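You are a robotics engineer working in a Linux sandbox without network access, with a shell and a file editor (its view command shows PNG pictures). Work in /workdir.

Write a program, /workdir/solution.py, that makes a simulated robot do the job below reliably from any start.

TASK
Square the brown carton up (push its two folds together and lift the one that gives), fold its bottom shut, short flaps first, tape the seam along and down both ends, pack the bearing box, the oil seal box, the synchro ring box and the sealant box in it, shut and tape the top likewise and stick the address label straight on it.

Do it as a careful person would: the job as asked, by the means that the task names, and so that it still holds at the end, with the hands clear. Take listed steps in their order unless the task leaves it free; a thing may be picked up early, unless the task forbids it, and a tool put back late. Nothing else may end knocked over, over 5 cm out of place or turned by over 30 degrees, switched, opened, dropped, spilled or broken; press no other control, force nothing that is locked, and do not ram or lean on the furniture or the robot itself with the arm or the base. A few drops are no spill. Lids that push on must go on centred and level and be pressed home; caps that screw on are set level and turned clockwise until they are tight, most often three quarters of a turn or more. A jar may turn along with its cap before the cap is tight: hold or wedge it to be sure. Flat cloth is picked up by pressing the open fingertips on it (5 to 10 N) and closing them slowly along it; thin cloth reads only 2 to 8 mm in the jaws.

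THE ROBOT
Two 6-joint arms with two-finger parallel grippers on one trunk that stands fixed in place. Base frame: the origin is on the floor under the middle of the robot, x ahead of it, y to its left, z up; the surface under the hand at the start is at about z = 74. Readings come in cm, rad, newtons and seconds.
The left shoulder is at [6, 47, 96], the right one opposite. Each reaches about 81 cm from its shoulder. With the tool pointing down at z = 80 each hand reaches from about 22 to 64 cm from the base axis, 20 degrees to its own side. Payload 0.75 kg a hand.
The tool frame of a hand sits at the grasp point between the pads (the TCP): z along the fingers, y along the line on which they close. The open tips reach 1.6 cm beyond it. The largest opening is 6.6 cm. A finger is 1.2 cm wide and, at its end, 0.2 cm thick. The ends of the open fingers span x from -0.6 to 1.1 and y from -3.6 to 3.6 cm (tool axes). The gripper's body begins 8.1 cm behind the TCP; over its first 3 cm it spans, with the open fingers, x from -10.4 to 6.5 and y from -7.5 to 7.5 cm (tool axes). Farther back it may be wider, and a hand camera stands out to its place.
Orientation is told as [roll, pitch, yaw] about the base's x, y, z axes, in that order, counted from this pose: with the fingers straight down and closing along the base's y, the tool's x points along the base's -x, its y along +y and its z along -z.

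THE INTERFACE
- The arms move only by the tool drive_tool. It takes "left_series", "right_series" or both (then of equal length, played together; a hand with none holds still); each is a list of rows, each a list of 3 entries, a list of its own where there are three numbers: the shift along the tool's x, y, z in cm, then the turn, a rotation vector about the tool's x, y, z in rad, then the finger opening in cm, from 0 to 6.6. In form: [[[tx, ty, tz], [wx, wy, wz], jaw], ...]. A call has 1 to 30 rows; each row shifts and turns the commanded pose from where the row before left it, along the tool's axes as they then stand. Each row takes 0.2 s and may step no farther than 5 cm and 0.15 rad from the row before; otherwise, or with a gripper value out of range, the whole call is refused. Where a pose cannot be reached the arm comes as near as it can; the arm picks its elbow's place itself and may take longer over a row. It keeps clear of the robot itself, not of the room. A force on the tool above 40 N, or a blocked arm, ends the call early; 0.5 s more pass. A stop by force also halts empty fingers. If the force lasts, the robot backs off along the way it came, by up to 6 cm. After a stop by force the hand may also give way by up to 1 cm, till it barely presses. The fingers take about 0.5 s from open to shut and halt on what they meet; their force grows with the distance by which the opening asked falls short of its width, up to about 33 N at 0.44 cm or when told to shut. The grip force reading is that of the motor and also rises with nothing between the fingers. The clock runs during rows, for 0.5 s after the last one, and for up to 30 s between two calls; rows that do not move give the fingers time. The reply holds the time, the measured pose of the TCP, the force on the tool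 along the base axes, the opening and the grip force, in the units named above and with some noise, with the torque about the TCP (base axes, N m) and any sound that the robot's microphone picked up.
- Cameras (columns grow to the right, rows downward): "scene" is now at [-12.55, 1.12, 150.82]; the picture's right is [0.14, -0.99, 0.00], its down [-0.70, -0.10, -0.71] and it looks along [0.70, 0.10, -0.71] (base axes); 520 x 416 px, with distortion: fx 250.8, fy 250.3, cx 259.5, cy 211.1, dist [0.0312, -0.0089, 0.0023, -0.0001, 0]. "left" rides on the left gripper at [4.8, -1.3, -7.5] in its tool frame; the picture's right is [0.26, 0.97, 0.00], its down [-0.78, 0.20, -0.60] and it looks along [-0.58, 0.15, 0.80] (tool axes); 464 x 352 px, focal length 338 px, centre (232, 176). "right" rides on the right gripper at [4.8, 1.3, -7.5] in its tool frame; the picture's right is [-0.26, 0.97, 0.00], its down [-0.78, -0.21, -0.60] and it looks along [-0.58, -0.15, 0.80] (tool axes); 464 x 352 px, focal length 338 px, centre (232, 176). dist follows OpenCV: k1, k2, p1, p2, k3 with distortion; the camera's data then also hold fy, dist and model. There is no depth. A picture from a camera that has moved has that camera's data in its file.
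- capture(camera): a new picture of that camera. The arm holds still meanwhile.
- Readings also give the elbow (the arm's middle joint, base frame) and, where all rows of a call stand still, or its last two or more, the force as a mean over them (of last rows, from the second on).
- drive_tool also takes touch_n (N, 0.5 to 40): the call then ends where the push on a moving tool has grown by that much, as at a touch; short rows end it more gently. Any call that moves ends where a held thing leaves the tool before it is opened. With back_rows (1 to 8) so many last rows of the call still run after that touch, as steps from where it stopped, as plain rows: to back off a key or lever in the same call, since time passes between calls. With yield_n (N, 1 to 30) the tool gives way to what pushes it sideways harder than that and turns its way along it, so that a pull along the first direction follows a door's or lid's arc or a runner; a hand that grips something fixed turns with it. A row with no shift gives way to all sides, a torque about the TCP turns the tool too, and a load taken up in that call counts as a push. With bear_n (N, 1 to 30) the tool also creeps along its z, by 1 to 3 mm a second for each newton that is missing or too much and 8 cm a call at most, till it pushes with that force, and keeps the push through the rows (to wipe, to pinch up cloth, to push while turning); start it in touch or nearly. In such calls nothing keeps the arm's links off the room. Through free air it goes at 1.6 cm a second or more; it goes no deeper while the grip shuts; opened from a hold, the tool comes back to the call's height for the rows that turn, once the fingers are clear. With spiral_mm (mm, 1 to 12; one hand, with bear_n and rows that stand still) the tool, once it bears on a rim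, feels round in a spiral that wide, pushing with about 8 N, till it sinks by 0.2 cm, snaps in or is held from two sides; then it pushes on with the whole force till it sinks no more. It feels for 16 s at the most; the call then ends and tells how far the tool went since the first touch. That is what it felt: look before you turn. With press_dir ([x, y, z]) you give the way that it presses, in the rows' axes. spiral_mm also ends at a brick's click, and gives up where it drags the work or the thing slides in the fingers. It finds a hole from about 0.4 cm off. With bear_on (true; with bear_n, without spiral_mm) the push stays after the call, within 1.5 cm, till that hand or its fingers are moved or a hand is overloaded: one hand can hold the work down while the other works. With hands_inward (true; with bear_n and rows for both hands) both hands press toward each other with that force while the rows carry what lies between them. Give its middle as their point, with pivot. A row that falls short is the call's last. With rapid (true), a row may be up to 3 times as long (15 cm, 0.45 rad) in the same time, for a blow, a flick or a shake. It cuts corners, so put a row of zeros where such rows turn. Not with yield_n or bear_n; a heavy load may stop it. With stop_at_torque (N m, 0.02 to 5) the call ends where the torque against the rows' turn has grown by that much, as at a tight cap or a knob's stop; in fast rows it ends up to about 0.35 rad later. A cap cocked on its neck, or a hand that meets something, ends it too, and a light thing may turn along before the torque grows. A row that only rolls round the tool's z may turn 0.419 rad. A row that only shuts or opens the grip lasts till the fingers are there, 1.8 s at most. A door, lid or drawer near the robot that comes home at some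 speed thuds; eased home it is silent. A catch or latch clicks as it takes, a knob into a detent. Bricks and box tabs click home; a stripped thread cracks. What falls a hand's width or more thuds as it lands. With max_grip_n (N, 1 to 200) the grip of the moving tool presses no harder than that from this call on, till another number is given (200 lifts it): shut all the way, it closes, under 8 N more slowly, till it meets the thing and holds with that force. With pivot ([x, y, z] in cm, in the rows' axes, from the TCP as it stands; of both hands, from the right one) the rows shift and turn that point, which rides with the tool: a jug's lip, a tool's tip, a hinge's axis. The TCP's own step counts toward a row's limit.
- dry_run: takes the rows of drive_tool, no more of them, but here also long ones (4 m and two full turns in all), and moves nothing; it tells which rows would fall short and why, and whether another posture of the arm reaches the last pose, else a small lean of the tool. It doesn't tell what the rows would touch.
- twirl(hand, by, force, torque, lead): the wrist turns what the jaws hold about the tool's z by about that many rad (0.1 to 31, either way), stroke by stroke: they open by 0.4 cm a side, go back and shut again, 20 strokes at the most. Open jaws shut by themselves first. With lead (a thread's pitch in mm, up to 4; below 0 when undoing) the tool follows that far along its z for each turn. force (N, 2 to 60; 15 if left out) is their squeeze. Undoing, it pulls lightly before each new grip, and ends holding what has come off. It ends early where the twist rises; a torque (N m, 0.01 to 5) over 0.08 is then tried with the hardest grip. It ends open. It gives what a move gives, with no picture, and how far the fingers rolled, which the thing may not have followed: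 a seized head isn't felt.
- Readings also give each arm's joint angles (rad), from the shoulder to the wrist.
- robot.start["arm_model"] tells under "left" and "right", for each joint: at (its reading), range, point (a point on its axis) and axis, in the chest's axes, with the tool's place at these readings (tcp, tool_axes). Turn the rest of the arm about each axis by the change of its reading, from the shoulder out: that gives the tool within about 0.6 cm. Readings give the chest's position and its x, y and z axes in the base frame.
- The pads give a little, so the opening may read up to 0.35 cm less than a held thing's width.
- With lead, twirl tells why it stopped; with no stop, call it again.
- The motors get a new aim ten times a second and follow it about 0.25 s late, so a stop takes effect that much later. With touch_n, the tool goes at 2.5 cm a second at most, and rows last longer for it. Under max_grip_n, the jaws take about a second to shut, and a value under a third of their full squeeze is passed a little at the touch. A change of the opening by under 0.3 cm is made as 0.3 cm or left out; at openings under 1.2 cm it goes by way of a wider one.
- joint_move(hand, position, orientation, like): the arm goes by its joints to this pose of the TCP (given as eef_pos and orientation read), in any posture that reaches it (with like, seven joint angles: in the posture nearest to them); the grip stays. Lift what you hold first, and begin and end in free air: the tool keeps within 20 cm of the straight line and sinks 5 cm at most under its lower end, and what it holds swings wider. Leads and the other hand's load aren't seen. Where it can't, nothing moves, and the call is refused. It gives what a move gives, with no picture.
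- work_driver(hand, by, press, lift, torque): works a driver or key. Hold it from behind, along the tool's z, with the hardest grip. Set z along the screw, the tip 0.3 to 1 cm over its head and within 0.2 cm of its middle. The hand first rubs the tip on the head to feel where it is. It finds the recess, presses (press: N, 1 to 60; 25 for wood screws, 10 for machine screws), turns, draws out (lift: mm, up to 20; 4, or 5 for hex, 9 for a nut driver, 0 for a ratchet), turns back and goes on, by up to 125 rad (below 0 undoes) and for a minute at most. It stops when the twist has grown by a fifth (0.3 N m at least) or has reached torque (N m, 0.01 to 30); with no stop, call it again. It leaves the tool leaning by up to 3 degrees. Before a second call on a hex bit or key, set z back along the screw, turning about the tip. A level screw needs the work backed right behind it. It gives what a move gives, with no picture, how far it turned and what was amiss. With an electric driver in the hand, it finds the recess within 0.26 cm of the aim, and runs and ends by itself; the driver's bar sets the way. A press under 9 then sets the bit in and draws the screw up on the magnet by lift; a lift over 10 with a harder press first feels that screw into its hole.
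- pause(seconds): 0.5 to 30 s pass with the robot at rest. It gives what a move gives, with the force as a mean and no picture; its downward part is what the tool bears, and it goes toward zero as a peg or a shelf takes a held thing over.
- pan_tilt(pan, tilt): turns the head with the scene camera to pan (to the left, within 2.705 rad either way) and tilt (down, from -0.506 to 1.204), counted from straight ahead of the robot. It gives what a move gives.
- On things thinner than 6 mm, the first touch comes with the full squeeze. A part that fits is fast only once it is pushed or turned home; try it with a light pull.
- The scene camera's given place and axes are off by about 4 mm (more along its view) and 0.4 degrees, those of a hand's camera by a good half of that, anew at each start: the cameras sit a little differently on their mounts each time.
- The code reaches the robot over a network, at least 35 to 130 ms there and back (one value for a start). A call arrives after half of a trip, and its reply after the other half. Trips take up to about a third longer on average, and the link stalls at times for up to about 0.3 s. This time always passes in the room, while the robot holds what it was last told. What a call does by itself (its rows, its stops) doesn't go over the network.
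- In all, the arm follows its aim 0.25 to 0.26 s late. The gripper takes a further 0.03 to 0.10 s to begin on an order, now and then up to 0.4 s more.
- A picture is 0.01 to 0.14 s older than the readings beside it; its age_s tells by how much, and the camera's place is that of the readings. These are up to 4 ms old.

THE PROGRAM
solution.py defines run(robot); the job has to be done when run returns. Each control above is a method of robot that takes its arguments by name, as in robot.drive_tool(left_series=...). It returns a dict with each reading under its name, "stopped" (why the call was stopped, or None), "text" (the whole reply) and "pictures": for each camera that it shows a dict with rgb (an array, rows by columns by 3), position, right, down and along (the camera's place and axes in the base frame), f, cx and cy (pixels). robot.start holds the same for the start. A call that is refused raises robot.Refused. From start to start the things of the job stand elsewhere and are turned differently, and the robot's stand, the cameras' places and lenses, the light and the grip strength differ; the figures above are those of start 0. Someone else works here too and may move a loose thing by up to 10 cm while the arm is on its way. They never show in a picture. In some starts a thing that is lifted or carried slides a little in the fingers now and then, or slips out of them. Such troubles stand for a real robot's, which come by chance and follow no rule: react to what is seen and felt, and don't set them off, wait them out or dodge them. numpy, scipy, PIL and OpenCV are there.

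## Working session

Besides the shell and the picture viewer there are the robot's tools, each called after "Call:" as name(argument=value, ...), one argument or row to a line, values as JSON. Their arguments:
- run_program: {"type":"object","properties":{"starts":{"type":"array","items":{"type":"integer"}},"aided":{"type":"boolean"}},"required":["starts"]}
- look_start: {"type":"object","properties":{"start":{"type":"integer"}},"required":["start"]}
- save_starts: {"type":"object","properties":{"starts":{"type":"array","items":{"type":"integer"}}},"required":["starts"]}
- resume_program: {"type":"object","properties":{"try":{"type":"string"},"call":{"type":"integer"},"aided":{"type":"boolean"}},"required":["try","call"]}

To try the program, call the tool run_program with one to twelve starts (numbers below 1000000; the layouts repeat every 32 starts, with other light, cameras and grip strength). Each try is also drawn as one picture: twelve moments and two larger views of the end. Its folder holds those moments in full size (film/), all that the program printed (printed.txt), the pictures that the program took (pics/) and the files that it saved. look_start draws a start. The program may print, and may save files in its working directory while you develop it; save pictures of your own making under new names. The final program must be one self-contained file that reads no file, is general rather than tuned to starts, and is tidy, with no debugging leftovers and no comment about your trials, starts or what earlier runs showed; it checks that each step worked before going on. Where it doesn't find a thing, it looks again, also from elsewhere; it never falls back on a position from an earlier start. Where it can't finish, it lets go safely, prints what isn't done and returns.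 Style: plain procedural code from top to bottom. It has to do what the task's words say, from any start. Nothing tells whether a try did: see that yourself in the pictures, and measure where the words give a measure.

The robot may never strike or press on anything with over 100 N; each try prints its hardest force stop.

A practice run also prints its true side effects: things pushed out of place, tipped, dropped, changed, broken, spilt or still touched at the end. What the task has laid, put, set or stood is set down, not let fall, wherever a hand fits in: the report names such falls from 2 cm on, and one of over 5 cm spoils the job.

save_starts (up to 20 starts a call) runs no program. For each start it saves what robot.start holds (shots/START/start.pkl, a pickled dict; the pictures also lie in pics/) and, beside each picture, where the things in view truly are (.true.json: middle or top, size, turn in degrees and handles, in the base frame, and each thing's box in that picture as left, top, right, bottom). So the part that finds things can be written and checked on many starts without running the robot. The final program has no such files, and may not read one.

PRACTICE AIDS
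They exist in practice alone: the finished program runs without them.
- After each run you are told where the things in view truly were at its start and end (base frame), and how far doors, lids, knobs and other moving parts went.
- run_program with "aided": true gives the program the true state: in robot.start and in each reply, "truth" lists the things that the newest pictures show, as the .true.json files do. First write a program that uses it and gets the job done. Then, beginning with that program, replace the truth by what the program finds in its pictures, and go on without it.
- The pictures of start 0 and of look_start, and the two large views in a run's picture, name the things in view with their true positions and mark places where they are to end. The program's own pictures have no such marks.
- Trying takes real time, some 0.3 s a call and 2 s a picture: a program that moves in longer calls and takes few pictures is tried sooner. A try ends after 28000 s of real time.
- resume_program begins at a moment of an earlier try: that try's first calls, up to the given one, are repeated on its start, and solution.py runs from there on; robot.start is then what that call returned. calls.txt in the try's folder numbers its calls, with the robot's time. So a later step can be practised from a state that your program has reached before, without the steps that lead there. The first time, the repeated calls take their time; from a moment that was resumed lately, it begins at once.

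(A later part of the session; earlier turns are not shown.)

```bash
cd /workdir; ls; wc -l src/*; ls runs/081_start15/pics | tail -40
```

```text
dev
pics
runs
shots
solution.py
src
start0
  364 src/a_core.py
   65 src/b_truth.py
   84 src/c_open.py
  179 src/d_flaps.py
   93 src/e_tape.py
   92 src/f_pack.py
   60 src/g_label.py
   82 src/z_dbg.py
 1019 total
141_scene.json
141_scene.png
160_right.json
160_right.png
161_scene.json
161_scene.png
212_scene.json
212_scene.png
224_scene.json
224_scene.png
227_right.json
227_right.png
237_scene.json
237_scene.png
239_scene.json
239_scene.png
243_scene.json
243_scene.png
249_scene.json
249_scene.png
255_scene.json
255_scene.png
258_scene.json
258_scene.png
260_scene.json
260_scene.png
262_scene.json
262_scene.png
264_scene.json
264_scene.png
265_left.json
265_left.png
267_scene.json
267_scene.png
283_scene.json
283_scene.png
```

```bash
cd /workdir; cat src/a_core.py src/b_truth.py
```

```text
"""Erect, tape, pack, close and label a carton with a two-armed robot. Lengths in cm, angles in rad."""
import cv2
import numpy as np
from scipy import ndimage, optimize
from scipy.spatial.transform import Rotation

TABLE = 74.0
UP = np.array([0.0, 0.0, 1.0])
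HANDS = ('left', 'right')
SIDE = {'left': 1, 'right': -1}

# The arms
SHOULDER = {'left': np.array([6.0, 47.0, 96.0]), 'right': np.array([6.0, -47.0, 96.0])}
UPPER_ARM, FOREARM, WRIST_TO_TCP, ELBOW_KINK = 30.59, 30.0, 20.0, 0.196
TCP_TO_TIP = 1.6
OPEN = 6.6
POINTING_DOWN = np.diag([-1.0, 1.0, -1.0])
# Balls that cover a hand, in tool axes: x, y, z, radius
HAND_BALLS = np.array([[0, s * y, z, r] for s in (-1, 1) for y, z, r in
                       ((0.3, 0.6, 1.0), (3.3, 0.6, 1.0), (1.5, -2, 1.6), (4.0, -2, 1.6), (2, -5.5, 2.3),
                        (4.8, -5.5, 2.3), (2, -10.3, 3.0), (5.4, -10.3, 3.0))]
                      + [[-8, 0, -11, 3.0], [-4.5, 0, -13.5, 3.0], [4.8, 0, -9, 2.2], [0, 0, -15, 3.8], [0, 0, -20, 3.8]])

# The carton, measured between its creases
LENGTH, WIDTH, HEIGHT, FLAP, CARD = 22.0, 15.0, 10.1, 7.5, 0.35

state = {}


class Failed(Exception):
    """A step can't be done; the message says which."""


# ---------------------------------------------------------------- geometry

def vec(*values):
    return np.array(values, float)


def unit(v):
    return np.asarray(v, float) / np.linalg.norm(v)


def level(v):
    return np.asarray(v, float) * (1, 1, 0)


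def heading(angle):
    return vec(np.cos(angle), np.sin(angle), 0)


def bearing(v):
    return np.arctan2(v[1], v[0])


def wrap(angle, period=2 * np.pi):
    return (angle + period / 2) % period - period / 2


def turn(axis, angle):
    return Rotation.from_rotvec(unit(axis) * angle).as_matrix()


def rotvec(R):
    return Rotation.from_matrix(R).as_rotvec()


def frame(z, y):
    z = unit(z)
    y = unit(y - z * (y @ z))
    return np.stack([np.cross(y, z), y, z], 1)


def tilted(toward, tilt, roll=0.0):
    """Tool axes with the fingers tilted from straight down toward a level direction, closing level at roll 0."""
    return frame(-UP * np.cos(tilt) + toward * np.sin(tilt), np.cross(UP, toward)) @ turn(UP, roll)


def tip_at(point, R, *jaw):
    """The pose that has the middle of the fingertips at a point."""
    return (np.asarray(point, float) - TCP_TO_TIP * R[:, 2], R) + jaw


# ---------------------------------------------------------------- kinematics

def joints_for(hand, p, R, flip=False):
    """Waist, shoulder, elbow and three wrist angles for a pose."""
    wrist = p - WRIST_TO_TCP * R[:, 2] - SHOULDER[hand]
    bend = np.arccos(np.clip((wrist @ wrist - UPPER_ARM ** 2 - FOREARM ** 2) / (2 * UPPER_ARM * FOREARM), -1, 1))
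    lean = (np.arctan2(np.hypot(*wrist[:2]), wrist[2])
            - np.arctan2(FOREARM * np.sin(bend), UPPER_ARM + FOREARM * np.cos(bend)))
    M = (turn(UP, bearing(wrist)) @ turn((0, 1, 0), lean + bend)).T @ R
    twist, pitch, roll = np.arctan2(M[1, 2], M[0, 2]), np.arccos(np.clip(M[2, 2], -1, 1)), np.arctan2(M[2, 1], -M[2, 0])
    if flip:
        twist, pitch, roll = wrap(twist + np.pi), -pitch, wrap(roll + np.pi)
    return vec(bearing(wrist), lean - ELBOW_KINK, bend + ELBOW_KINK, twist, pitch, roll)


def slack(hand, p, R, flip=False):
    """How far a pose is inside the joint ranges; below 0 it is out of reach."""
    q = joints_for(hand, p, R, flip)
    return min(1.2 - q[1], q[2] - 0.55, 3.0 - q[2], 3.05 - abs(q[3]), 2.15 - q[4], q[4] + 1.8, 3.05 - abs(q[5]))


def arm_at(hand, q):
    """TCP, tool axes and the forearm's direction for rows of joint angles."""
    q = np.atleast_2d(q)
    upper = Rotation.from_euler('ZY', np.stack([q[:, 0], q[:, 1] + ELBOW_KINK], 1)).as_matrix()
    fore = Rotation.from_euler('ZY', np.stack([q[:, 0], q[:, 1] + q[:, 2]], 1)).as_matrix()
    R = fore @ Rotation.from_euler('ZYZ', q[:, 3:]).as_matrix()
    p = SHOULDER[hand] + UPPER_ARM * upper[:, :, 2] + FOREARM * fore[:, :, 2] + WRIST_TO_TCP * R[:, :, 2]
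    return p, R, fore[:, :, 2]


def arm_balls(hand, q):
    """Centres (rows by balls by 3) and radii of balls that cover the hand and forearm."""
    p, R, fore = arm_at(hand, q)
    centres = p[:, None] + np.einsum('nij,kj->nki', R, HAND_BALLS[:, :3])
    forearm = centres[:, -1:] - fore[:, None] * vec(6, 12, 18, 24, 30)[:, None]
    return np.concatenate([centres, forearm], 1), np.r_[HAND_BALLS[:, 3], [3.6] * 5]


def plan_distance(points, name):
    """How far points are from an obstacle, seen from above."""
    middle, axes, size = state['obstacles'][name]
    return np.linalg.norm(np.maximum(np.abs(level(points - middle) @ axes) - np.asarray(size) / 2, 0), axis=-1)


def clearance(hand, q):
    """For rows of joint angles, the least distance to the furniture, the things and the other arm."""
    centres, radii = arm_balls(hand, q)
    nearest = np.full(len(centres), 99.0)
    for middle, axes, size in state['obstacles'].values():
        outside = np.abs((centres - middle) @ axes) - np.asarray(size) / 2
        distance = np.linalg.norm(np.maximum(outside, 0), axis=2) + np.minimum(outside.max(2), 0)
        nearest = np.minimum(nearest, (distance - radii).min(1))
    others, other_radii = arm_balls(other(hand), joints(other(hand)))
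    between = np.linalg.norm(centres[:, :, None] - others[0], axis=3) - radii[:, None] - other_radii
    return np.minimum(nearest, between.min((1, 2)))


# ---------------------------------------------------------------- readings

def other(hand):
    return 'left' if hand == 'right' else 'right'


def measured(hand):
    reply = state['reply']
    return (np.array(reply[hand + '_eef_pos'], float),
            Rotation.from_euler('xyz', reply[hand + '_orientation']).as_matrix() @ POINTING_DOWN)


def tip(hand):
    p, R = measured(hand)
    return p + TCP_TO_TIP * R[:, 2]


def gap(hand):
    return state['reply'][hand + '_finger_gap']


def joints(hand):
    q = state['reply'][hand + '_joint angles']
    sign = -SIDE[hand]
    return vec(sign * q[0], q[1], q[3], sign * q[4], q[5], sign * q[6])


# ---------------------------------------------------------------- motion
# For each hand, 'goal' is the pose wanted, 'trim' the shift and turn added to it against sag and
# friction, and 'aim' the pose that the robot was last told.

def begin(robot):
    state.update(robot=robot, reply=robot.start, goal={}, aim={}, trim={}, jaw={h: OPEN for h in HANDS})
    state['obstacles'] = {'table': (vec(60, 0, TABLE - 10), np.eye(3), (200, 300, 20)),
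                          'robot base': (vec(-2.2, 0, 73.3), np.eye(3), (40, 120, 20)),
                          'leaflet and wall': (vec(92, 0, 90), np.eye(3), (40, 300, 32))}
    for hand in HANDS:
        restart(hand, measured(hand))


def restart(hand, pose):
    state['goal'][hand] = state['aim'][hand] = pose
    state['trim'][hand] = np.zeros(6)


def drive(paths, **options):
    """Play rows of (position, axes, opening) for one hand or both; returns why the robot stopped, if it did."""
    for first in range(0, max(map(len, paths.values())), 30):
        series = {}
        for hand, path in paths.items():
            rows = []
            for p1, R1, jaw in path[first:first + 30]:
                p, R = state['aim'][hand]
                rows.append([(R.T @ (p1 - p)).tolist(), rotvec(R.T @ R1).tolist(), float(jaw)])
                state['aim'][hand] = (p1, R1)
            series[hand + '_series'] = rows
        reply = state['reply'] = state['robot'].drive_tool(**series, **options)
        if reply['stopped'] or 'out of reach' in reply['text']:
            for hand in paths:
                restart(hand, measured(hand))
            if reply['stopped']:
                keep_pressing([hand for hand in HANDS if hand not in paths])
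            return reply['stopped'] or 'out of reach'
    return None


def keep_pressing(hands):
    """A stop lets both arms go slack; give a hand that had no part in it its push back."""
    for hand in hands:
        (p, R), (p_now, R_now) = state['aim'][hand], measured(hand)
        step = [(R_now.T @ (p - p_now) / 4).tolist(), [0.0] * 3, float(state['jaw'][hand])]
        state['aim'][hand] = (p, R_now)
        state['reply'] = state['robot'].drive_tool(**{hand + '_series': [step] * 4})
        if state['reply']['stopped']:
            for either in HANDS:
                restart(either, measured(either))


def move(speed=12.0, spin=0.6, **arguments):
    """Straight moves: left= and right= take a pose (position, axes[, opening]) or a list of them."""
    routes = {h: arguments.pop(h) for h in HANDS if h in arguments}
    routes = {h: [route] if isinstance(route, tuple) else route for h, route in routes.items()}
    last = {h: state['aim'][h] for h in routes}
    paths = {h: [] for h in routes}
    for i in range(max(map(len, routes.values()))):
        steps = {}
        for hand, route in routes.items():
            p, R, *jaw = route[min(i, len(route) - 1)]
            state['goal'][hand], trim = (p, R), state['trim'][hand]
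            state['jaw'][hand] = jaw[0] if jaw else state['jaw'][hand]
            R = Rotation.from_rotvec(trim[3:]).as_matrix() @ R
            steps[hand] = (p + trim[:3] - last[hand][0], rotvec(last[hand][1].T @ R))
        seconds = max(max(np.linalg.norm(d) / speed, np.linalg.norm(w) / spin) for d, w in steps.values())
        count = max(1, int(np.ceil(seconds / 0.2)))
        for hand, (d, w) in steps.items():
            p, R = last[hand][:2]
            paths[hand] += [(p + d * k / count, R @ Rotation.from_rotvec(w * k / count).as_matrix(), state['jaw'][hand])
                            for k in range(1, count + 1)]
            last[hand] = paths[hand][-1]
    return drive(paths, **arguments)


def correct(hand, pressing=(), gain=0.8):
    """Add what the hand misses its goal by to its trim, except along the directions in which it presses."""
    (p, R), (p_now, R_now) = state['goal'][hand], measured(hand)
    miss = p - p_now
    for direction in pressing:
        miss = miss - direction * (miss @ direction)
    limit = np.repeat([6.5, 0.15], 3)
    state['trim'][hand] = np.clip(state['trim'][hand] + gain * np.r_[miss, rotvec(R @ R_now.T)], -limit, limit)


def steer(hand, poses, speed=8.0, pressing=()):
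    """Go through the poses one call at a time, correcting after each. Joint friction alone can stop a call, so
    a stopped one is tried once more."""
    for pose in poses:
        stopped = move(speed, **{hand: pose}) and move(speed / 2, **{hand: pose})
        if stopped:
            return stopped
        correct(hand, pressing)
    return None


def bear_down(hand, pose):
    """Keep the push that the hand exerts, and add to it till the hand is down at the pose."""
    state['trim'][hand][:3] = state['aim'][hand][0] - pose[0]
    for _ in range(4):
        move(5, **{hand: pose})
        if measured(hand)[0][2] < pose[0][2] + 0.15:
            break
        correct(hand, gain=1.0)


def shifted(hand, by, *jaw):
    p, R = state['goal'][hand]
    return (p + by, R) + jaw


def set_jaw(hand, opening, **options):
    state['jaw'][hand] = opening
    return drive({hand: [state['aim'][hand] + (opening,)] * 4}, **options)


def joint_move(hand, q):
    """Go to joint angles along a straight line in joint space, in halves where the robot refuses the whole."""
    p, R, _ = arm_at(hand, q)
    sign = -SIDE[hand]
    like = [float(a) for a in (sign * q[0], q[1], 0.0, q[2], sign * q[3], q[4], sign * q[5])]
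    try:
        state['reply'] = state['robot'].joint_move(
            hand=hand, position=p[0].tolist(), like=like,
            orientation=Rotation.from_matrix(R[0] @ POINTING_DOWN).as_euler('xyz').tolist())
    except state['robot'].Refused as refusal:
        if np.abs(q - joints(hand)).max() < 0.4:
            raise Failed('the %s arm has no way on: %s' % (hand, refusal))
        joint_move(hand, (q + joints(hand)) / 2)
        joint_move(hand, q)
        return
    restart(hand, measured(hand) if state['reply']['stopped'] else (p[0], R[0]))
    if state['reply']['stopped']:
        keep_pressing([other(hand)])


def raised(hand, q, lift):
    """Joint angles with the tool higher up, and drawn toward the shoulder as far as that takes."""
    p, R, _ = arm_at(hand, q)
    wrist = p[0] - WRIST_TO_TCP * R[0][:, 2] + lift * UP - SHOULDER[hand]
    wrist[:2] *= min(1.0, np.sqrt(max(57.0 ** 2 - wrist[2] ** 2, 400)) / np.hypot(*wrist[:2]))
    lifted = joints_for(hand, SHOULDER[hand] + wrist + WRIST_TO_TCP * R[0][:, 2], R[0], q[4] < 0)
    if np.abs(lifted[3:] - q[3:]).max() > 1.2 or lifted[4] > 2.1 or np.abs(lifted[3:]).max() > 3.05:
        lifted[3:] = q[3:]
    return lifted


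def travel(hand, pose, flip=False):
    """Go from free air to a pose in free air, lifting the way as far as it takes to pass clear of everything."""
    if slack(hand, *pose[:2], flip) < -0.1:
        raise Failed('the %s arm does not reach %s' % (hand, np.round(pose[0])))
    start, end = joints(hand), joints_for(hand, *pose[:2], flip)
    along = np.linspace(0, 1, 24)[:, None]
    at_start, at_end = clearance(hand, start)[0], clearance(hand, end)[0]
    best = None
    for first, second in sorted(((a, b) for a in range(0, 36, 7) for b in range(0, 36, 7)), key=sum):
        stops = [start] + [raised(hand, q, lift) for q, lift in ((start, first), (end, second)) if lift] + [end]
        q = np.concatenate([a + (b - a) * along for a, b in zip(stops, stops[1:])])
        wanted = np.minimum(4.0, np.minimum(at_start - 0.5 + 6 * np.abs(q - start).max(1),
                                            at_end - 0.5 + 6 * np.abs(q - end).max(1)))
        spare = (clearance(hand, q) - wanted).min()
        if best is None or spare > best[0]:
            best = (spare, stops)
        if spare >= 0:
            break
    for q in best[1][1:]:
        joint_move(hand, q)
    if len(pose) > 2 and pose[2] != state['jaw'][hand]:
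        set_jaw(hand, pose[2])


def park(hand):
    """Put a hand up at its own side, out of the way and out of the scene camera's view of the work."""
    travel(hand, (vec(30, 50 * SIDE[hand], 108), tilted(heading(0), 0.5)))


def viewing(hand, eye, target):
    """The most comfortable pose that has a hand's camera at one point, looking at another."""
    place, along = vec(4.8, -1.3 * SIDE[hand], -7.5), vec(-0.58, 0.15 * SIDE[hand], 0.8)
    mount = frame(along, vec(0, 1, 0))
    axes = [frame(target - eye, vec(0.6, 0.8, 0)) @ turn(UP, spin) @ mount.T for spin in np.arange(0, 6.2, 0.3)]
    return max(((eye - R @ place, R) for R in axes),
               key=lambda pose: min(slack(hand, *pose), 0.05 * clearance(hand, joints_for(hand, *pose))[0]))


def feel_table(hand, pose, heights=(3.0, 1.5)):
    """Lower a hand to a pose that rests on the table; returns how much higher it reads there than expected."""
    p, R = pose[:2]
    steer(hand, [(p + z * UP, R) for z in heights])
    height = measured(hand)[0][2]
    for z in np.arange(0.3, -3.0, -0.45):
        move(4, **{hand: (p + z * UP, R)})
        sunk, height = height - measured(hand)[0][2], measured(hand)[0][2]
        if sunk < 0.12 and height < p[2] + 1.2:
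            break
    return height - p[2]


# ================= perception from the truth (development only)
BOXES = {'bearing box': (5.2, 5.2, 2.2), 'oil seal box': (5.5, 5.5, 2.0), 'synchro ring box': (5.6, 5.6, 3.0), 'sealant box': (11.5, 3.4, 2.8)}
def head(pan, tilt=0.85):
    state['reply'] = state['robot'].pan_tilt(pan=pan, tilt=tilt)
def survey():
    T = dict(DBG['truth'])
    for pan in (0.2, -0.35):
        head(pan); T.update(truth())
    head(-0.15)
    for name, key, h in (('order board', 'board', 4.0), ('red tape gun', 'gun', None)):
        t = T[name]; size = vec(*t['size']); c = vec(*t['centre'])
        if h: size[2] = h; c[2] = TABLE + h / 2
        state['obstacles'][key] = (c, turn(UP, np.radians(t['yaw'])), size)
    t = T['red tape gun']; G = turn(UP, np.radians(t['yaw']))
    state['gun'] = (vec(*t['centre']) + G @ vec(14.15, -5.05, 0), G)
    t = T['address label']; f = heading(np.radians(t['yaw'] + 90))
    state['label'] = (vec(*t['centre']) - 5.7 * f, f)
    state['obstacles']['feeder'] = (vec(*t['centre']) + 2.6 * f - 3.75 * UP, turn(UP, bearing(f)), (12, 12, 7.5))
    state['boxes'] = {k: (vec(*T[k]['centre']), np.radians(T[k]['yaw'])) for k in BOXES}
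def see_tube():
    """fold A on the table, direction from A to B, wall angle"""
    T = truth(); o, R, th = true_carton(T)
    return level(o) + TABLE * UP, unit(level(R[:, 0])), th
def see_box():
    """centre, level direction of the long axis (away from the robot), flap angles by place"""
    T = truth(); o, R, th = true_carton(T)
    c = o + R @ vec(11 + 7.5 * np.cos(th), 0, 7.5 * np.sin(th))
    f = unit(level(R[:, 0])); s = np.sign(f[0]); f = f * s
    end = 'top' if R[2, 1] > 0 else 'bottom'
    back_left = R[:, 2] @ np.cross(UP, f) > 0
    names = {'far': 'right' if s > 0 else 'left', 'near': 'left' if s > 0 else 'right', 'left': 'back' if back_left else 'front', 'right': 'front' if back_left else 'back'}
    return c, f, {k: np.radians(T.get('%s %s flap' % (v, end), {'now': np.nan})['now']) for k, v in names.items()}
def gun_in_hand():
    t = DBG['truth']['red tape gun']; p, R = measured('right')
    return R.T @ (vec(*t['centre']) - p), R.T @ (vec(*t['handles'][0]) - p)
def see_gun_in_hand():
    truth('right'); truth()
    c, h = gun_in_hand(); Y = vec(0, 1, 0)
    X = unit((c - h) * vec(1, 0, 1)); G = np.stack([X, Y, np.cross(X, Y)], 1)
    o = c + G @ vec(14.15, -5.05, 0)
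    print('grip', G.T @ -o, 'tau', np.degrees(np.arcsin(X[2])).round())
    return G.T @ -o, G.T
def tape_st(tag, top, f):
    T = DBG['truth']; B = np.stack([f, np.cross(UP, f), UP]); p, R = measured('right'); Gm = R @ state['grip'][1].T
    true = ''
    if 'red tape gun' in T:
        t = T['red tape gun']; d = vec(*t['centre']) - vec(*t['handles'][0])
        G = Rot.align_vectors([d, Gm[:, 1]], [vec(9.3, 1.75, 0), vec(0, 1, 0)], weights=[1, 10])[0].as_matrix()
        true = (B @ (vec(*t['centre']) + G @ vec(14.15, -5.05, 0) - top)).round(1)
    o, Rc, th = true_carton(T); mark()
    print('#%d' % DBG['n'], tag, 'nom', (B @ (p - Gm @ state['grip'][0] - top)).round(1), 'true', true, 'trim', state['trim']['right'][:3].round(1), 'gap', gap('right'), 'tau %.0f' % np.degrees(np.arcsin(state['grip'][1][0, 2])), 'box', (B @ (o + Rc @ vec(11, 0, 7.5) - top))[:2].round(1), [round(t['now']) for k, t in T.items() if 'flap' in k and t['now'] > 30 and ('front' in k or 'back' in k)])
def see_small_box(name):
    T = truth()
    if name not in T: head(0.25); T = truth(); head(-0.15)
    t = T[name]; return vec(*t['centre']) + BOXES[name][2] / 2 * UP, np.radians(t['yaw'])
def watch_gun(pressing=True):
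    T = DBG['truth']
    if 'red tape gun' not in T: T = truth()
    c, h = gun_in_hand(); Y = vec(0, 1, 0)
    X = unit((c - h) * vec(1, 0, 1)); G = np.stack([X, Y, np.cross(X, Y)], 1)
    grip = G.T @ -(c + G @ vec(14.15, -5.05, 0))
    if pressing: grip[:2] = state['grip'][0][:2]
    state['grip'] = (grip, G.T)
```

```bash
cd /workdir; cat src/c_open.py src/d_flaps.py
```

```text
# ---------------------------------------------------------------- squaring the carton up
# The tube lies on a long wall. A is the fold at its left end, u points from A along that wall, and the
# short walls stand at the wall angle; the other fold, C, is the upper right corner.

HOOK = 5.0


def tube_corner(A, u, angle):
    return A + (LENGTH + WIDTH * np.cos(angle)) * u + (CARD + WIDTH * np.sin(angle)) * UP


def note_tube(A, u, angle):
    C = tube_corner(A, u, angle)
    state['obstacles']['carton'] = ((A + C) / 2, np.stack([u, np.cross(UP, u), UP], 1),
                                    ((C - A) @ u + 1, HEIGHT + 2 * FLAP, C[2] - TABLE + 1))


def backstop(point, u, tilt=0.33):
    """The left hand, shut, with the front edge of its tips over a point."""
    return tip_at(point - 0.6 * u, tilted(u, tilt), 0.0)


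def hook(point, u, tilt=0.3, finger=1):
    """The right hand, open along the tube, with its outer (1) or inner (-1) fingertip at a point."""
    R = frame(-UP * np.cos(tilt) - u * np.sin(tilt), -u)
    return tip_at(point + finger * HOOK / 2 * R[:, 1], R, HOOK)


def pry():
    """Push the folds together, with the right fingertip as high as its crease, and lift that fold."""
    A, u, angle = see_tube()
    note_tube(A, u, angle)
    C = level(tube_corner(A, u, angle)) + TABLE * UP
    travel('left', backstop(A - 0.8 * u + 6 * UP, u))
    travel('right', hook(C + 1.5 * u + 6 * UP, u))
    C = C + feel_table('right', hook(C + 1.5 * u, u)) * UP
    A = A - 0.8 * u + (feel_table('left', backstop(A - 0.8 * u, u)) - 0.1) * UP
    move(4, left=backstop(A, u))
    bias = -0.4
    for height in (0.85, 0.85, 0.85, 1.0, 1.0, 1.0, 0.7, 0.7, 0.7):
        steer('right', [hook(C + 1.2 * u + (height + bias) * UP, u)] * 3, 4)
        move(4, right=hook(C - 2.4 * u + (height + bias) * UP, u))
        miss = (measured('right')[0] - hook(C + height * UP, u)[0])[2]
        brief('contact h %.2f bias %.2f miss %.2f' % (height, bias, miss), *HANDS)
        if abs(miss) < 0.15:
            for push, lift in ((3.6, 0.5), (4.2, 3.0), (5.2, 4.0)):
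                stopped = move(3, left=backstop(A + 0.3 * push * u, u), right=hook(C - push * u + (height + bias + lift) * UP, u))
                brief('push %.1f' % push, *HANDS); print(force('left').round(), force('right').round())
                if stopped:
                    break
            tube = see_tube()
            if tube[2] > 0.12:
                return tube
            move(6, left=backstop(A, u), right=hook(C + 1.2 * u + 3 * UP, u))
        bias = np.clip(bias - 0.8 * miss, -1.2, 0.5)
    raise Failed('the carton does not open')


def raise_tube(A, u, angle):
    """Swing the walls past upright, the left hand backing fold A and shoving the tube clear of the board."""
    shove = max(s for s in np.arange(0, 13.0) if s == 0 or slack('left', *backstop(A + (s + 3) * u, u, 0.45)[:2]) > 0.03)
    print('shove', shove)
    for degrees, squeeze, share in ((25, 4.5, 0), (40, 3, 0), (50, 1.5, 0.3), (55, 1, 0.7), (62, 0.5, 1), (76, 0.5, 1), (90, 0.5, 1), (100, 0.5, 1)):
        angle, fold = np.radians(degrees), A + shove * share * u
        high = np.clip((degrees - 40) / 15, 0, 1)
        on_wall = fold + 2.5 * high * (np.cos(angle) * u + np.sin(angle) * UP) + 0.6 * u
        move(6, left=backstop(on_wall, u, np.interp(degrees, (40, 55, 76), (0.33, 0.55, 0.85))),
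             right=hook(tube_corner(fold, u, angle) - squeeze * u - 0.4 * UP, u))
        correct('right', [u], 0.5)
        correct('left', [] if high else [UP], 0.5)
        brief('raise %.0f' % degrees, *HANDS)


def crease_tube():
    """Press the tube over to its stop, so that it springs back square."""
    A, u, angle = see_tube()
    on_top = lambda a, depth, tilt=0.1: hook(tube_corner(A, u, a) - (HOOK + 0.3) * u + (CARD - depth) * UP, u, tilt, -1)
    move(4, right=on_top(angle + 0.1, 0.8, 0.2)); brief('pressed', *HANDS); print(force('right'))
    move(8, left=[shifted('left', 3.5 * UP - 4 * u), shifted('left', 15 * UP - 16 * u), shifted('left', 24 * UP - 24 * u)]); brief('left off', *HANDS)
    move(6, right=[on_top(a, 0.8) for a in np.linspace(angle + 0.1, np.radians(142), 5)[1:]]); brief('over', *HANDS); print(force('right'))
    move(6, right=[on_top(a, d) for a, d in zip(np.radians([130, 120, 110, 100, 92]), (0.8, 0.6, 0.3, 0, -0.5))]); brief('back', *HANDS)
    move(8, right=shifted('right', 7 * UP)); brief('free')


# ---------------------------------------------------------------- standing the carton up and turning it over
# A standing carton is given by its middle and by f, the level direction of its length, away from the robot.

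def note_box(middle, f, size=(LENGTH + 1, WIDTH + 3, HEIGHT + 2 * FLAP)):
    state['obstacles']['carton'] = (middle, turn(UP, bearing(f)), size)


def free_place(y):
    """The place nearest to a wanted y where the carton stands clear of the board, the feeder and the tape gun."""
    places = np.array([(43.0, y + d, TABLE) for d in sorted(np.arange(-20, 20, 0.5), key=abs)])
    rim = np.array([(x, y, 0) for x in np.arange(-12, 13, 2) for y in (-8, 0, 8)] + [(x, y, 0) for x in (16, 20) for y in (-3, 3)])
    room = np.min([plan_distance(places[:, None] + rim, name).min(1) for name in ('board', 'gun', 'feeder')], 0)
    return places[np.minimum(room, 2.5).argmax()]


def lower_carton():
    """Let the carton, which hangs in the right hand about 1.5 cm over the table, down till it stands."""
    correct('right')
    p, R = state['goal']['right']
    feel_table('right', (p - 1.5 * UP, R), (0.8,))


def stand_up(A, u):
    """Take the square tube by its upper bottom flap and stand it on its top flaps at the work place."""
    v = np.cross(UP, u)
    note_tube(A, u, np.pi / 2)
    reach = HEIGHT / 2 + FLAP
    tilt = 1.3
    R = tilted(v, tilt, -np.pi / 2)
    grip = vec(0, 0, WIDTH + 1.5 * CARD) - (2 * reach - 1.9) * v
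    edge = A + LENGTH / 2 * u + reach * v
    travel('right', (edge + grip - 6.5 * R[:, 2], R, 5.0))
    steer('right', [(edge + grip - d * R[:, 2], R) for d in (4.5, 0)])
    set_jaw('right', 0); rep('pinch', 'right')
    place, route = state['place'], []
    for share in np.linspace(0, 1, 7)[1:]:
        pivot = edge + share * (place - (WIDTH / 2 + CARD) * v - edge) + 1.5 * min(1, 2 * share) * UP
        route.append((pivot + turn(-u, share * np.pi / 2) @ grip, tilted(v, tilt * (1 - share), -np.pi / 2)))
    p, R = route[-1]
    for angle in np.linspace(0, -np.pi / 2 - bearing(v), 5)[1:]:
        route.append((place + turn(UP, angle) @ (p - place), turn(UP, angle) @ R))
    move(10, right=route); brief('up', 'right')
    lower_carton(); brief('down', 'right')
    set_jaw('right', 4.0)
    move(right=shifted('right', 7 * UP))


def clamping(hand, middle, f, out, ahead, up, roll):
    """An open hand, level, with its fingertips so far out from a long wall of the standing carton."""
    toward = -SIDE[hand] * np.cross(UP, f)
    R = frame(toward, np.cross(UP, toward)) @ turn(UP, -SIDE[hand] * np.radians(roll)) @ turn((0, 1, 0), 0.07)
    return tip_at(middle + (1.3 + up) * UP + (ahead - 3.3) * f - (WIDTH / 2 + CARD + out) * toward, R, OPEN)


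def tip_on_end(middle, f):
    """Lift the carton between both hands and set it on its far end, with the open top toward the robot."""
    def both(speed, *place):
        move(speed, **{hand: clamping(hand, middle, f, *place) for hand in HANDS})
        for hand in HANDS:
            correct(hand, [np.cross(UP, f)], 0.7)

    for hand in HANDS:
        travel(hand, clamping(hand, middle, f, 4, 0, 6, 0))
    both(10, 3, 0, 0, 0)
    both(10, 0.3, 0, 0, 0)
    state['trim']['left'][:3] -= 1.5 * f
    state['trim']['right'][:3] -= 0.7 * f
    both(5, -3, 0, 0, 0); brief('squeezed', *HANDS)
    for place in ((0, 4, 0), (0, 8, 0), (3, 8, 45), (6, 6, 90)):
        both(8, -3, *place); brief('lift', *HANDS)
    both(5, -3, 6, 2, 90)
    both(5, -3, 6, -0.3, 90)
    both(5, -3, 6, -1.0, 90); brief('down', *HANDS)
    for hand in HANDS:
        state['trim'][hand] *= 0.5
    both(5, 0, 6, 0, 90); brief('open', *HANDS)
    both(8, 4, 6, 1.5, 90)
    both(12, 4, 6, 16, 90); brief('free')


def set_upright(middle, f, place):
    """Take the carton, which stands on its end, by its right flap and roll it on to its bottom."""
    n = np.cross(UP, f)
    note_box(middle - FLAP / 2 * f, f, (HEIGHT + FLAP + 1, WIDTH + 1, LENGTH + 1))
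    R = tilted(f, 1.22)
    grip = middle - (HEIGHT / 2 + FLAP - 1.9) * f - (WIDTH + CARD) / 2 * n
    travel('right', (grip - 7 * R[:, 2], R, 5.0))
    steer('right', [(grip - d * R[:, 2], R) for d in (4.5, 0)])
    set_jaw('right', 0); rep('pinch', 'right')
    edge = level(middle) + (HEIGHT / 2 + CARD) * f + TABLE * UP
    route = []
    for share in np.linspace(0, 1, 7)[1:]:
        Q = turn(UP, -share * bearing(f)) @ turn(n, share * np.pi / 2)
        pivot = edge + share * (place - (LENGTH / 2 + CARD) * heading(0) - edge) + 1.5 * min(1, 3 * share) * UP
        route.append((pivot + Q @ (grip - edge), Q @ R))
    for i in (0, 2, 4):
        move(10, right=route[i:i + 2]); brief('roll', 'right')
    lower_carton(); brief('down', 'right')
    set_jaw('right', 4.0)
    move(right=shifted('right', 7 * UP))


def slide(middle, f, splay, place, yaw):
    """Take the open carton by its right flap and slide it to a place."""
    out, angle = -np.cross(UP, f), np.radians(splay)
    R = tilted(f, 0.0)
    grip = middle + (WIDTH / 2 + CARD / 2 - 5 * np.sin(angle)) * out + (HEIGHT / 2 + FLAP - 3.0) * UP
    travel('right', (grip + 8 * UP, R, OPEN))
    steer('right', [(grip + 5.5 * UP, R), (grip, R)])
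    set_jaw('right', 0); rep('pinch', 'right')
    Q = turn(UP, yaw - bearing(f))
    there = (level(place) + middle[2] * UP + Q @ (grip - middle + 5 * np.sin(angle) * out), Q @ R)
    steer('right', [there] * 2, 6); brief('slid', 'right')
    set_jaw('right', 4.0)
    move(right=shifted('right', 8 * UP))


# ---------------------------------------------------------------- folding the flaps

def on_long_flap(hand, middle, f, degrees, press, along, lead=2.2, radius=FLAP):
    """Shut fingers lying over a long flap's edge (or, with no lead, on its face) at a fold angle."""
    out, angle = SIDE[hand] * np.cross(UP, f), np.radians(degrees)
    R = tilted(-out, 1.1)
    edge = (middle + along * f + (WIDTH / 2 - radius * np.sin(angle) + CARD * np.cos(angle)) * out
            + (HEIGHT / 2 + radius * np.cos(angle) + CARD * np.sin(angle) - press) * UP)
    return tip_at(edge + lead * (R[:, 2] - 0.3 * R[:, 0]) - 0.6 * R[:, 0], R, 0.0)


def crease_short_flaps(middle, f, splay):
    """Push each short flap far in, so that it springs back only part of the way; the left hand pins the carton."""
    for end in (1, -1):
        pin = lambda press: on_long_flap('left', middle, f, splay, press, -6.5 * end, 1.6)
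        hinge = middle + end * LENGTH / 2 * f + (HEIGHT / 2 - CARD) * UP
        R = tilted(end * f, 0.45, end * np.pi / 2)
        at = lambda inward, up: tip_at(hinge - end * inward * f + up * UP, R, 0.0)
        if end > 0:
            travel('left', pin(-5))
            travel('right', at(-2, 11.5))
        else:
            move(left=[shifted('left', 5 * UP), pin(-4)], right=at(-2, 13))
        steer('left', [pin(-2.5), pin(-1.2)])
        move(5, left=pin(1.8))
        steer('right', [at(-2, 10), at(-2, 8.5)], 12)
        move(8, right=[at(*p) for p in ((-1.8, 6.6), (0, 6), (1.5, 5.0), (3, 3.6), (4.1, 1.6), (4.4, 0), (4.2, -1.8), (3.8, -3.8))])
        brief('deep', *HANDS)
        move(right=at(4.3, 13))


def tuck_short_flaps(middle, f, splay):
    """Hold both short flaps down with the open right hand while the left folds its long flap over them."""
    R = tilted(f, 0.62, np.pi / 2)
    top = middle + HEIGHT / 2 * UP
    holding = lambda up, far: tip_at(top + far * f - 3 * np.cross(UP, f) + up * UP - 3.45 * R[:, 1], R, OPEN)
    left = lambda degrees, press: on_long_flap('left', middle, f, degrees, press, 6.5, 1.6 + degrees / 150)
    travel('right', holding(12, 5.7))
    steer('right', [holding(8, 5.7), holding(5, 5.7)])
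    steer('right', [holding(1.5, 5.4), holding(-0.3, 5.2), holding(-0.3, 5.2)], 5); brief('hold', *HANDS)
    move(5, left=[left(a, 2) for a in np.linspace(splay, 50, 5)[1:]]); brief('left', *HANDS)
    move(8, right=holding(16, 5)); brief('out', *HANDS)
    move(5, left=[left(a, 2) for a in (65, 80, 90)]); brief('down', *HANDS)
    move(8, left=[left(70, 0), left(55, -2), left(45, -5)])


def close_long_flaps(middle, f, start):
    """Fold the right long flap, then the left one, whose finger ends holding both."""
    left = lambda degrees, press: on_long_flap('left', middle, f, degrees, press, -4, 1.9)
    right = lambda degrees, press, *face: on_long_flap('right', middle, f, degrees, press, 4, *face)
    travel('right', right(start, -5))
    steer('left', [left(42, -4), left(42, -2)])
    steer('right', [right(start, -3), right(start, -1.5)])
    move(5, left=[left(42, 1), left(50, 2)], right=[right(start, 0), right(start, 1.5)])
    move(5, right=[right(a, 2) for a in np.linspace(start, 90, 7)[1:]]); brief('right', *HANDS)
    move(8, right=[right(70, 0), right(55, -2), right(50, -4.5), right(47, -4, 0, 5.7)]); brief('hop', *HANDS)
    move(5, right=[right(a, press, 0, 5.7) for a, press in ((47, 0.5), (60, 1.2), (75, 1.5), (90, 1.5))]); brief('face', *HANDS)
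    move(5, left=[left(a, press) for a, press in ((60, 2), (75, 2.5), (90, 4))]); brief('both', *HANDS)
    move(8, right=right(90, -8, 0, 5))
    bear_down('left', left(90, -0.3))
```

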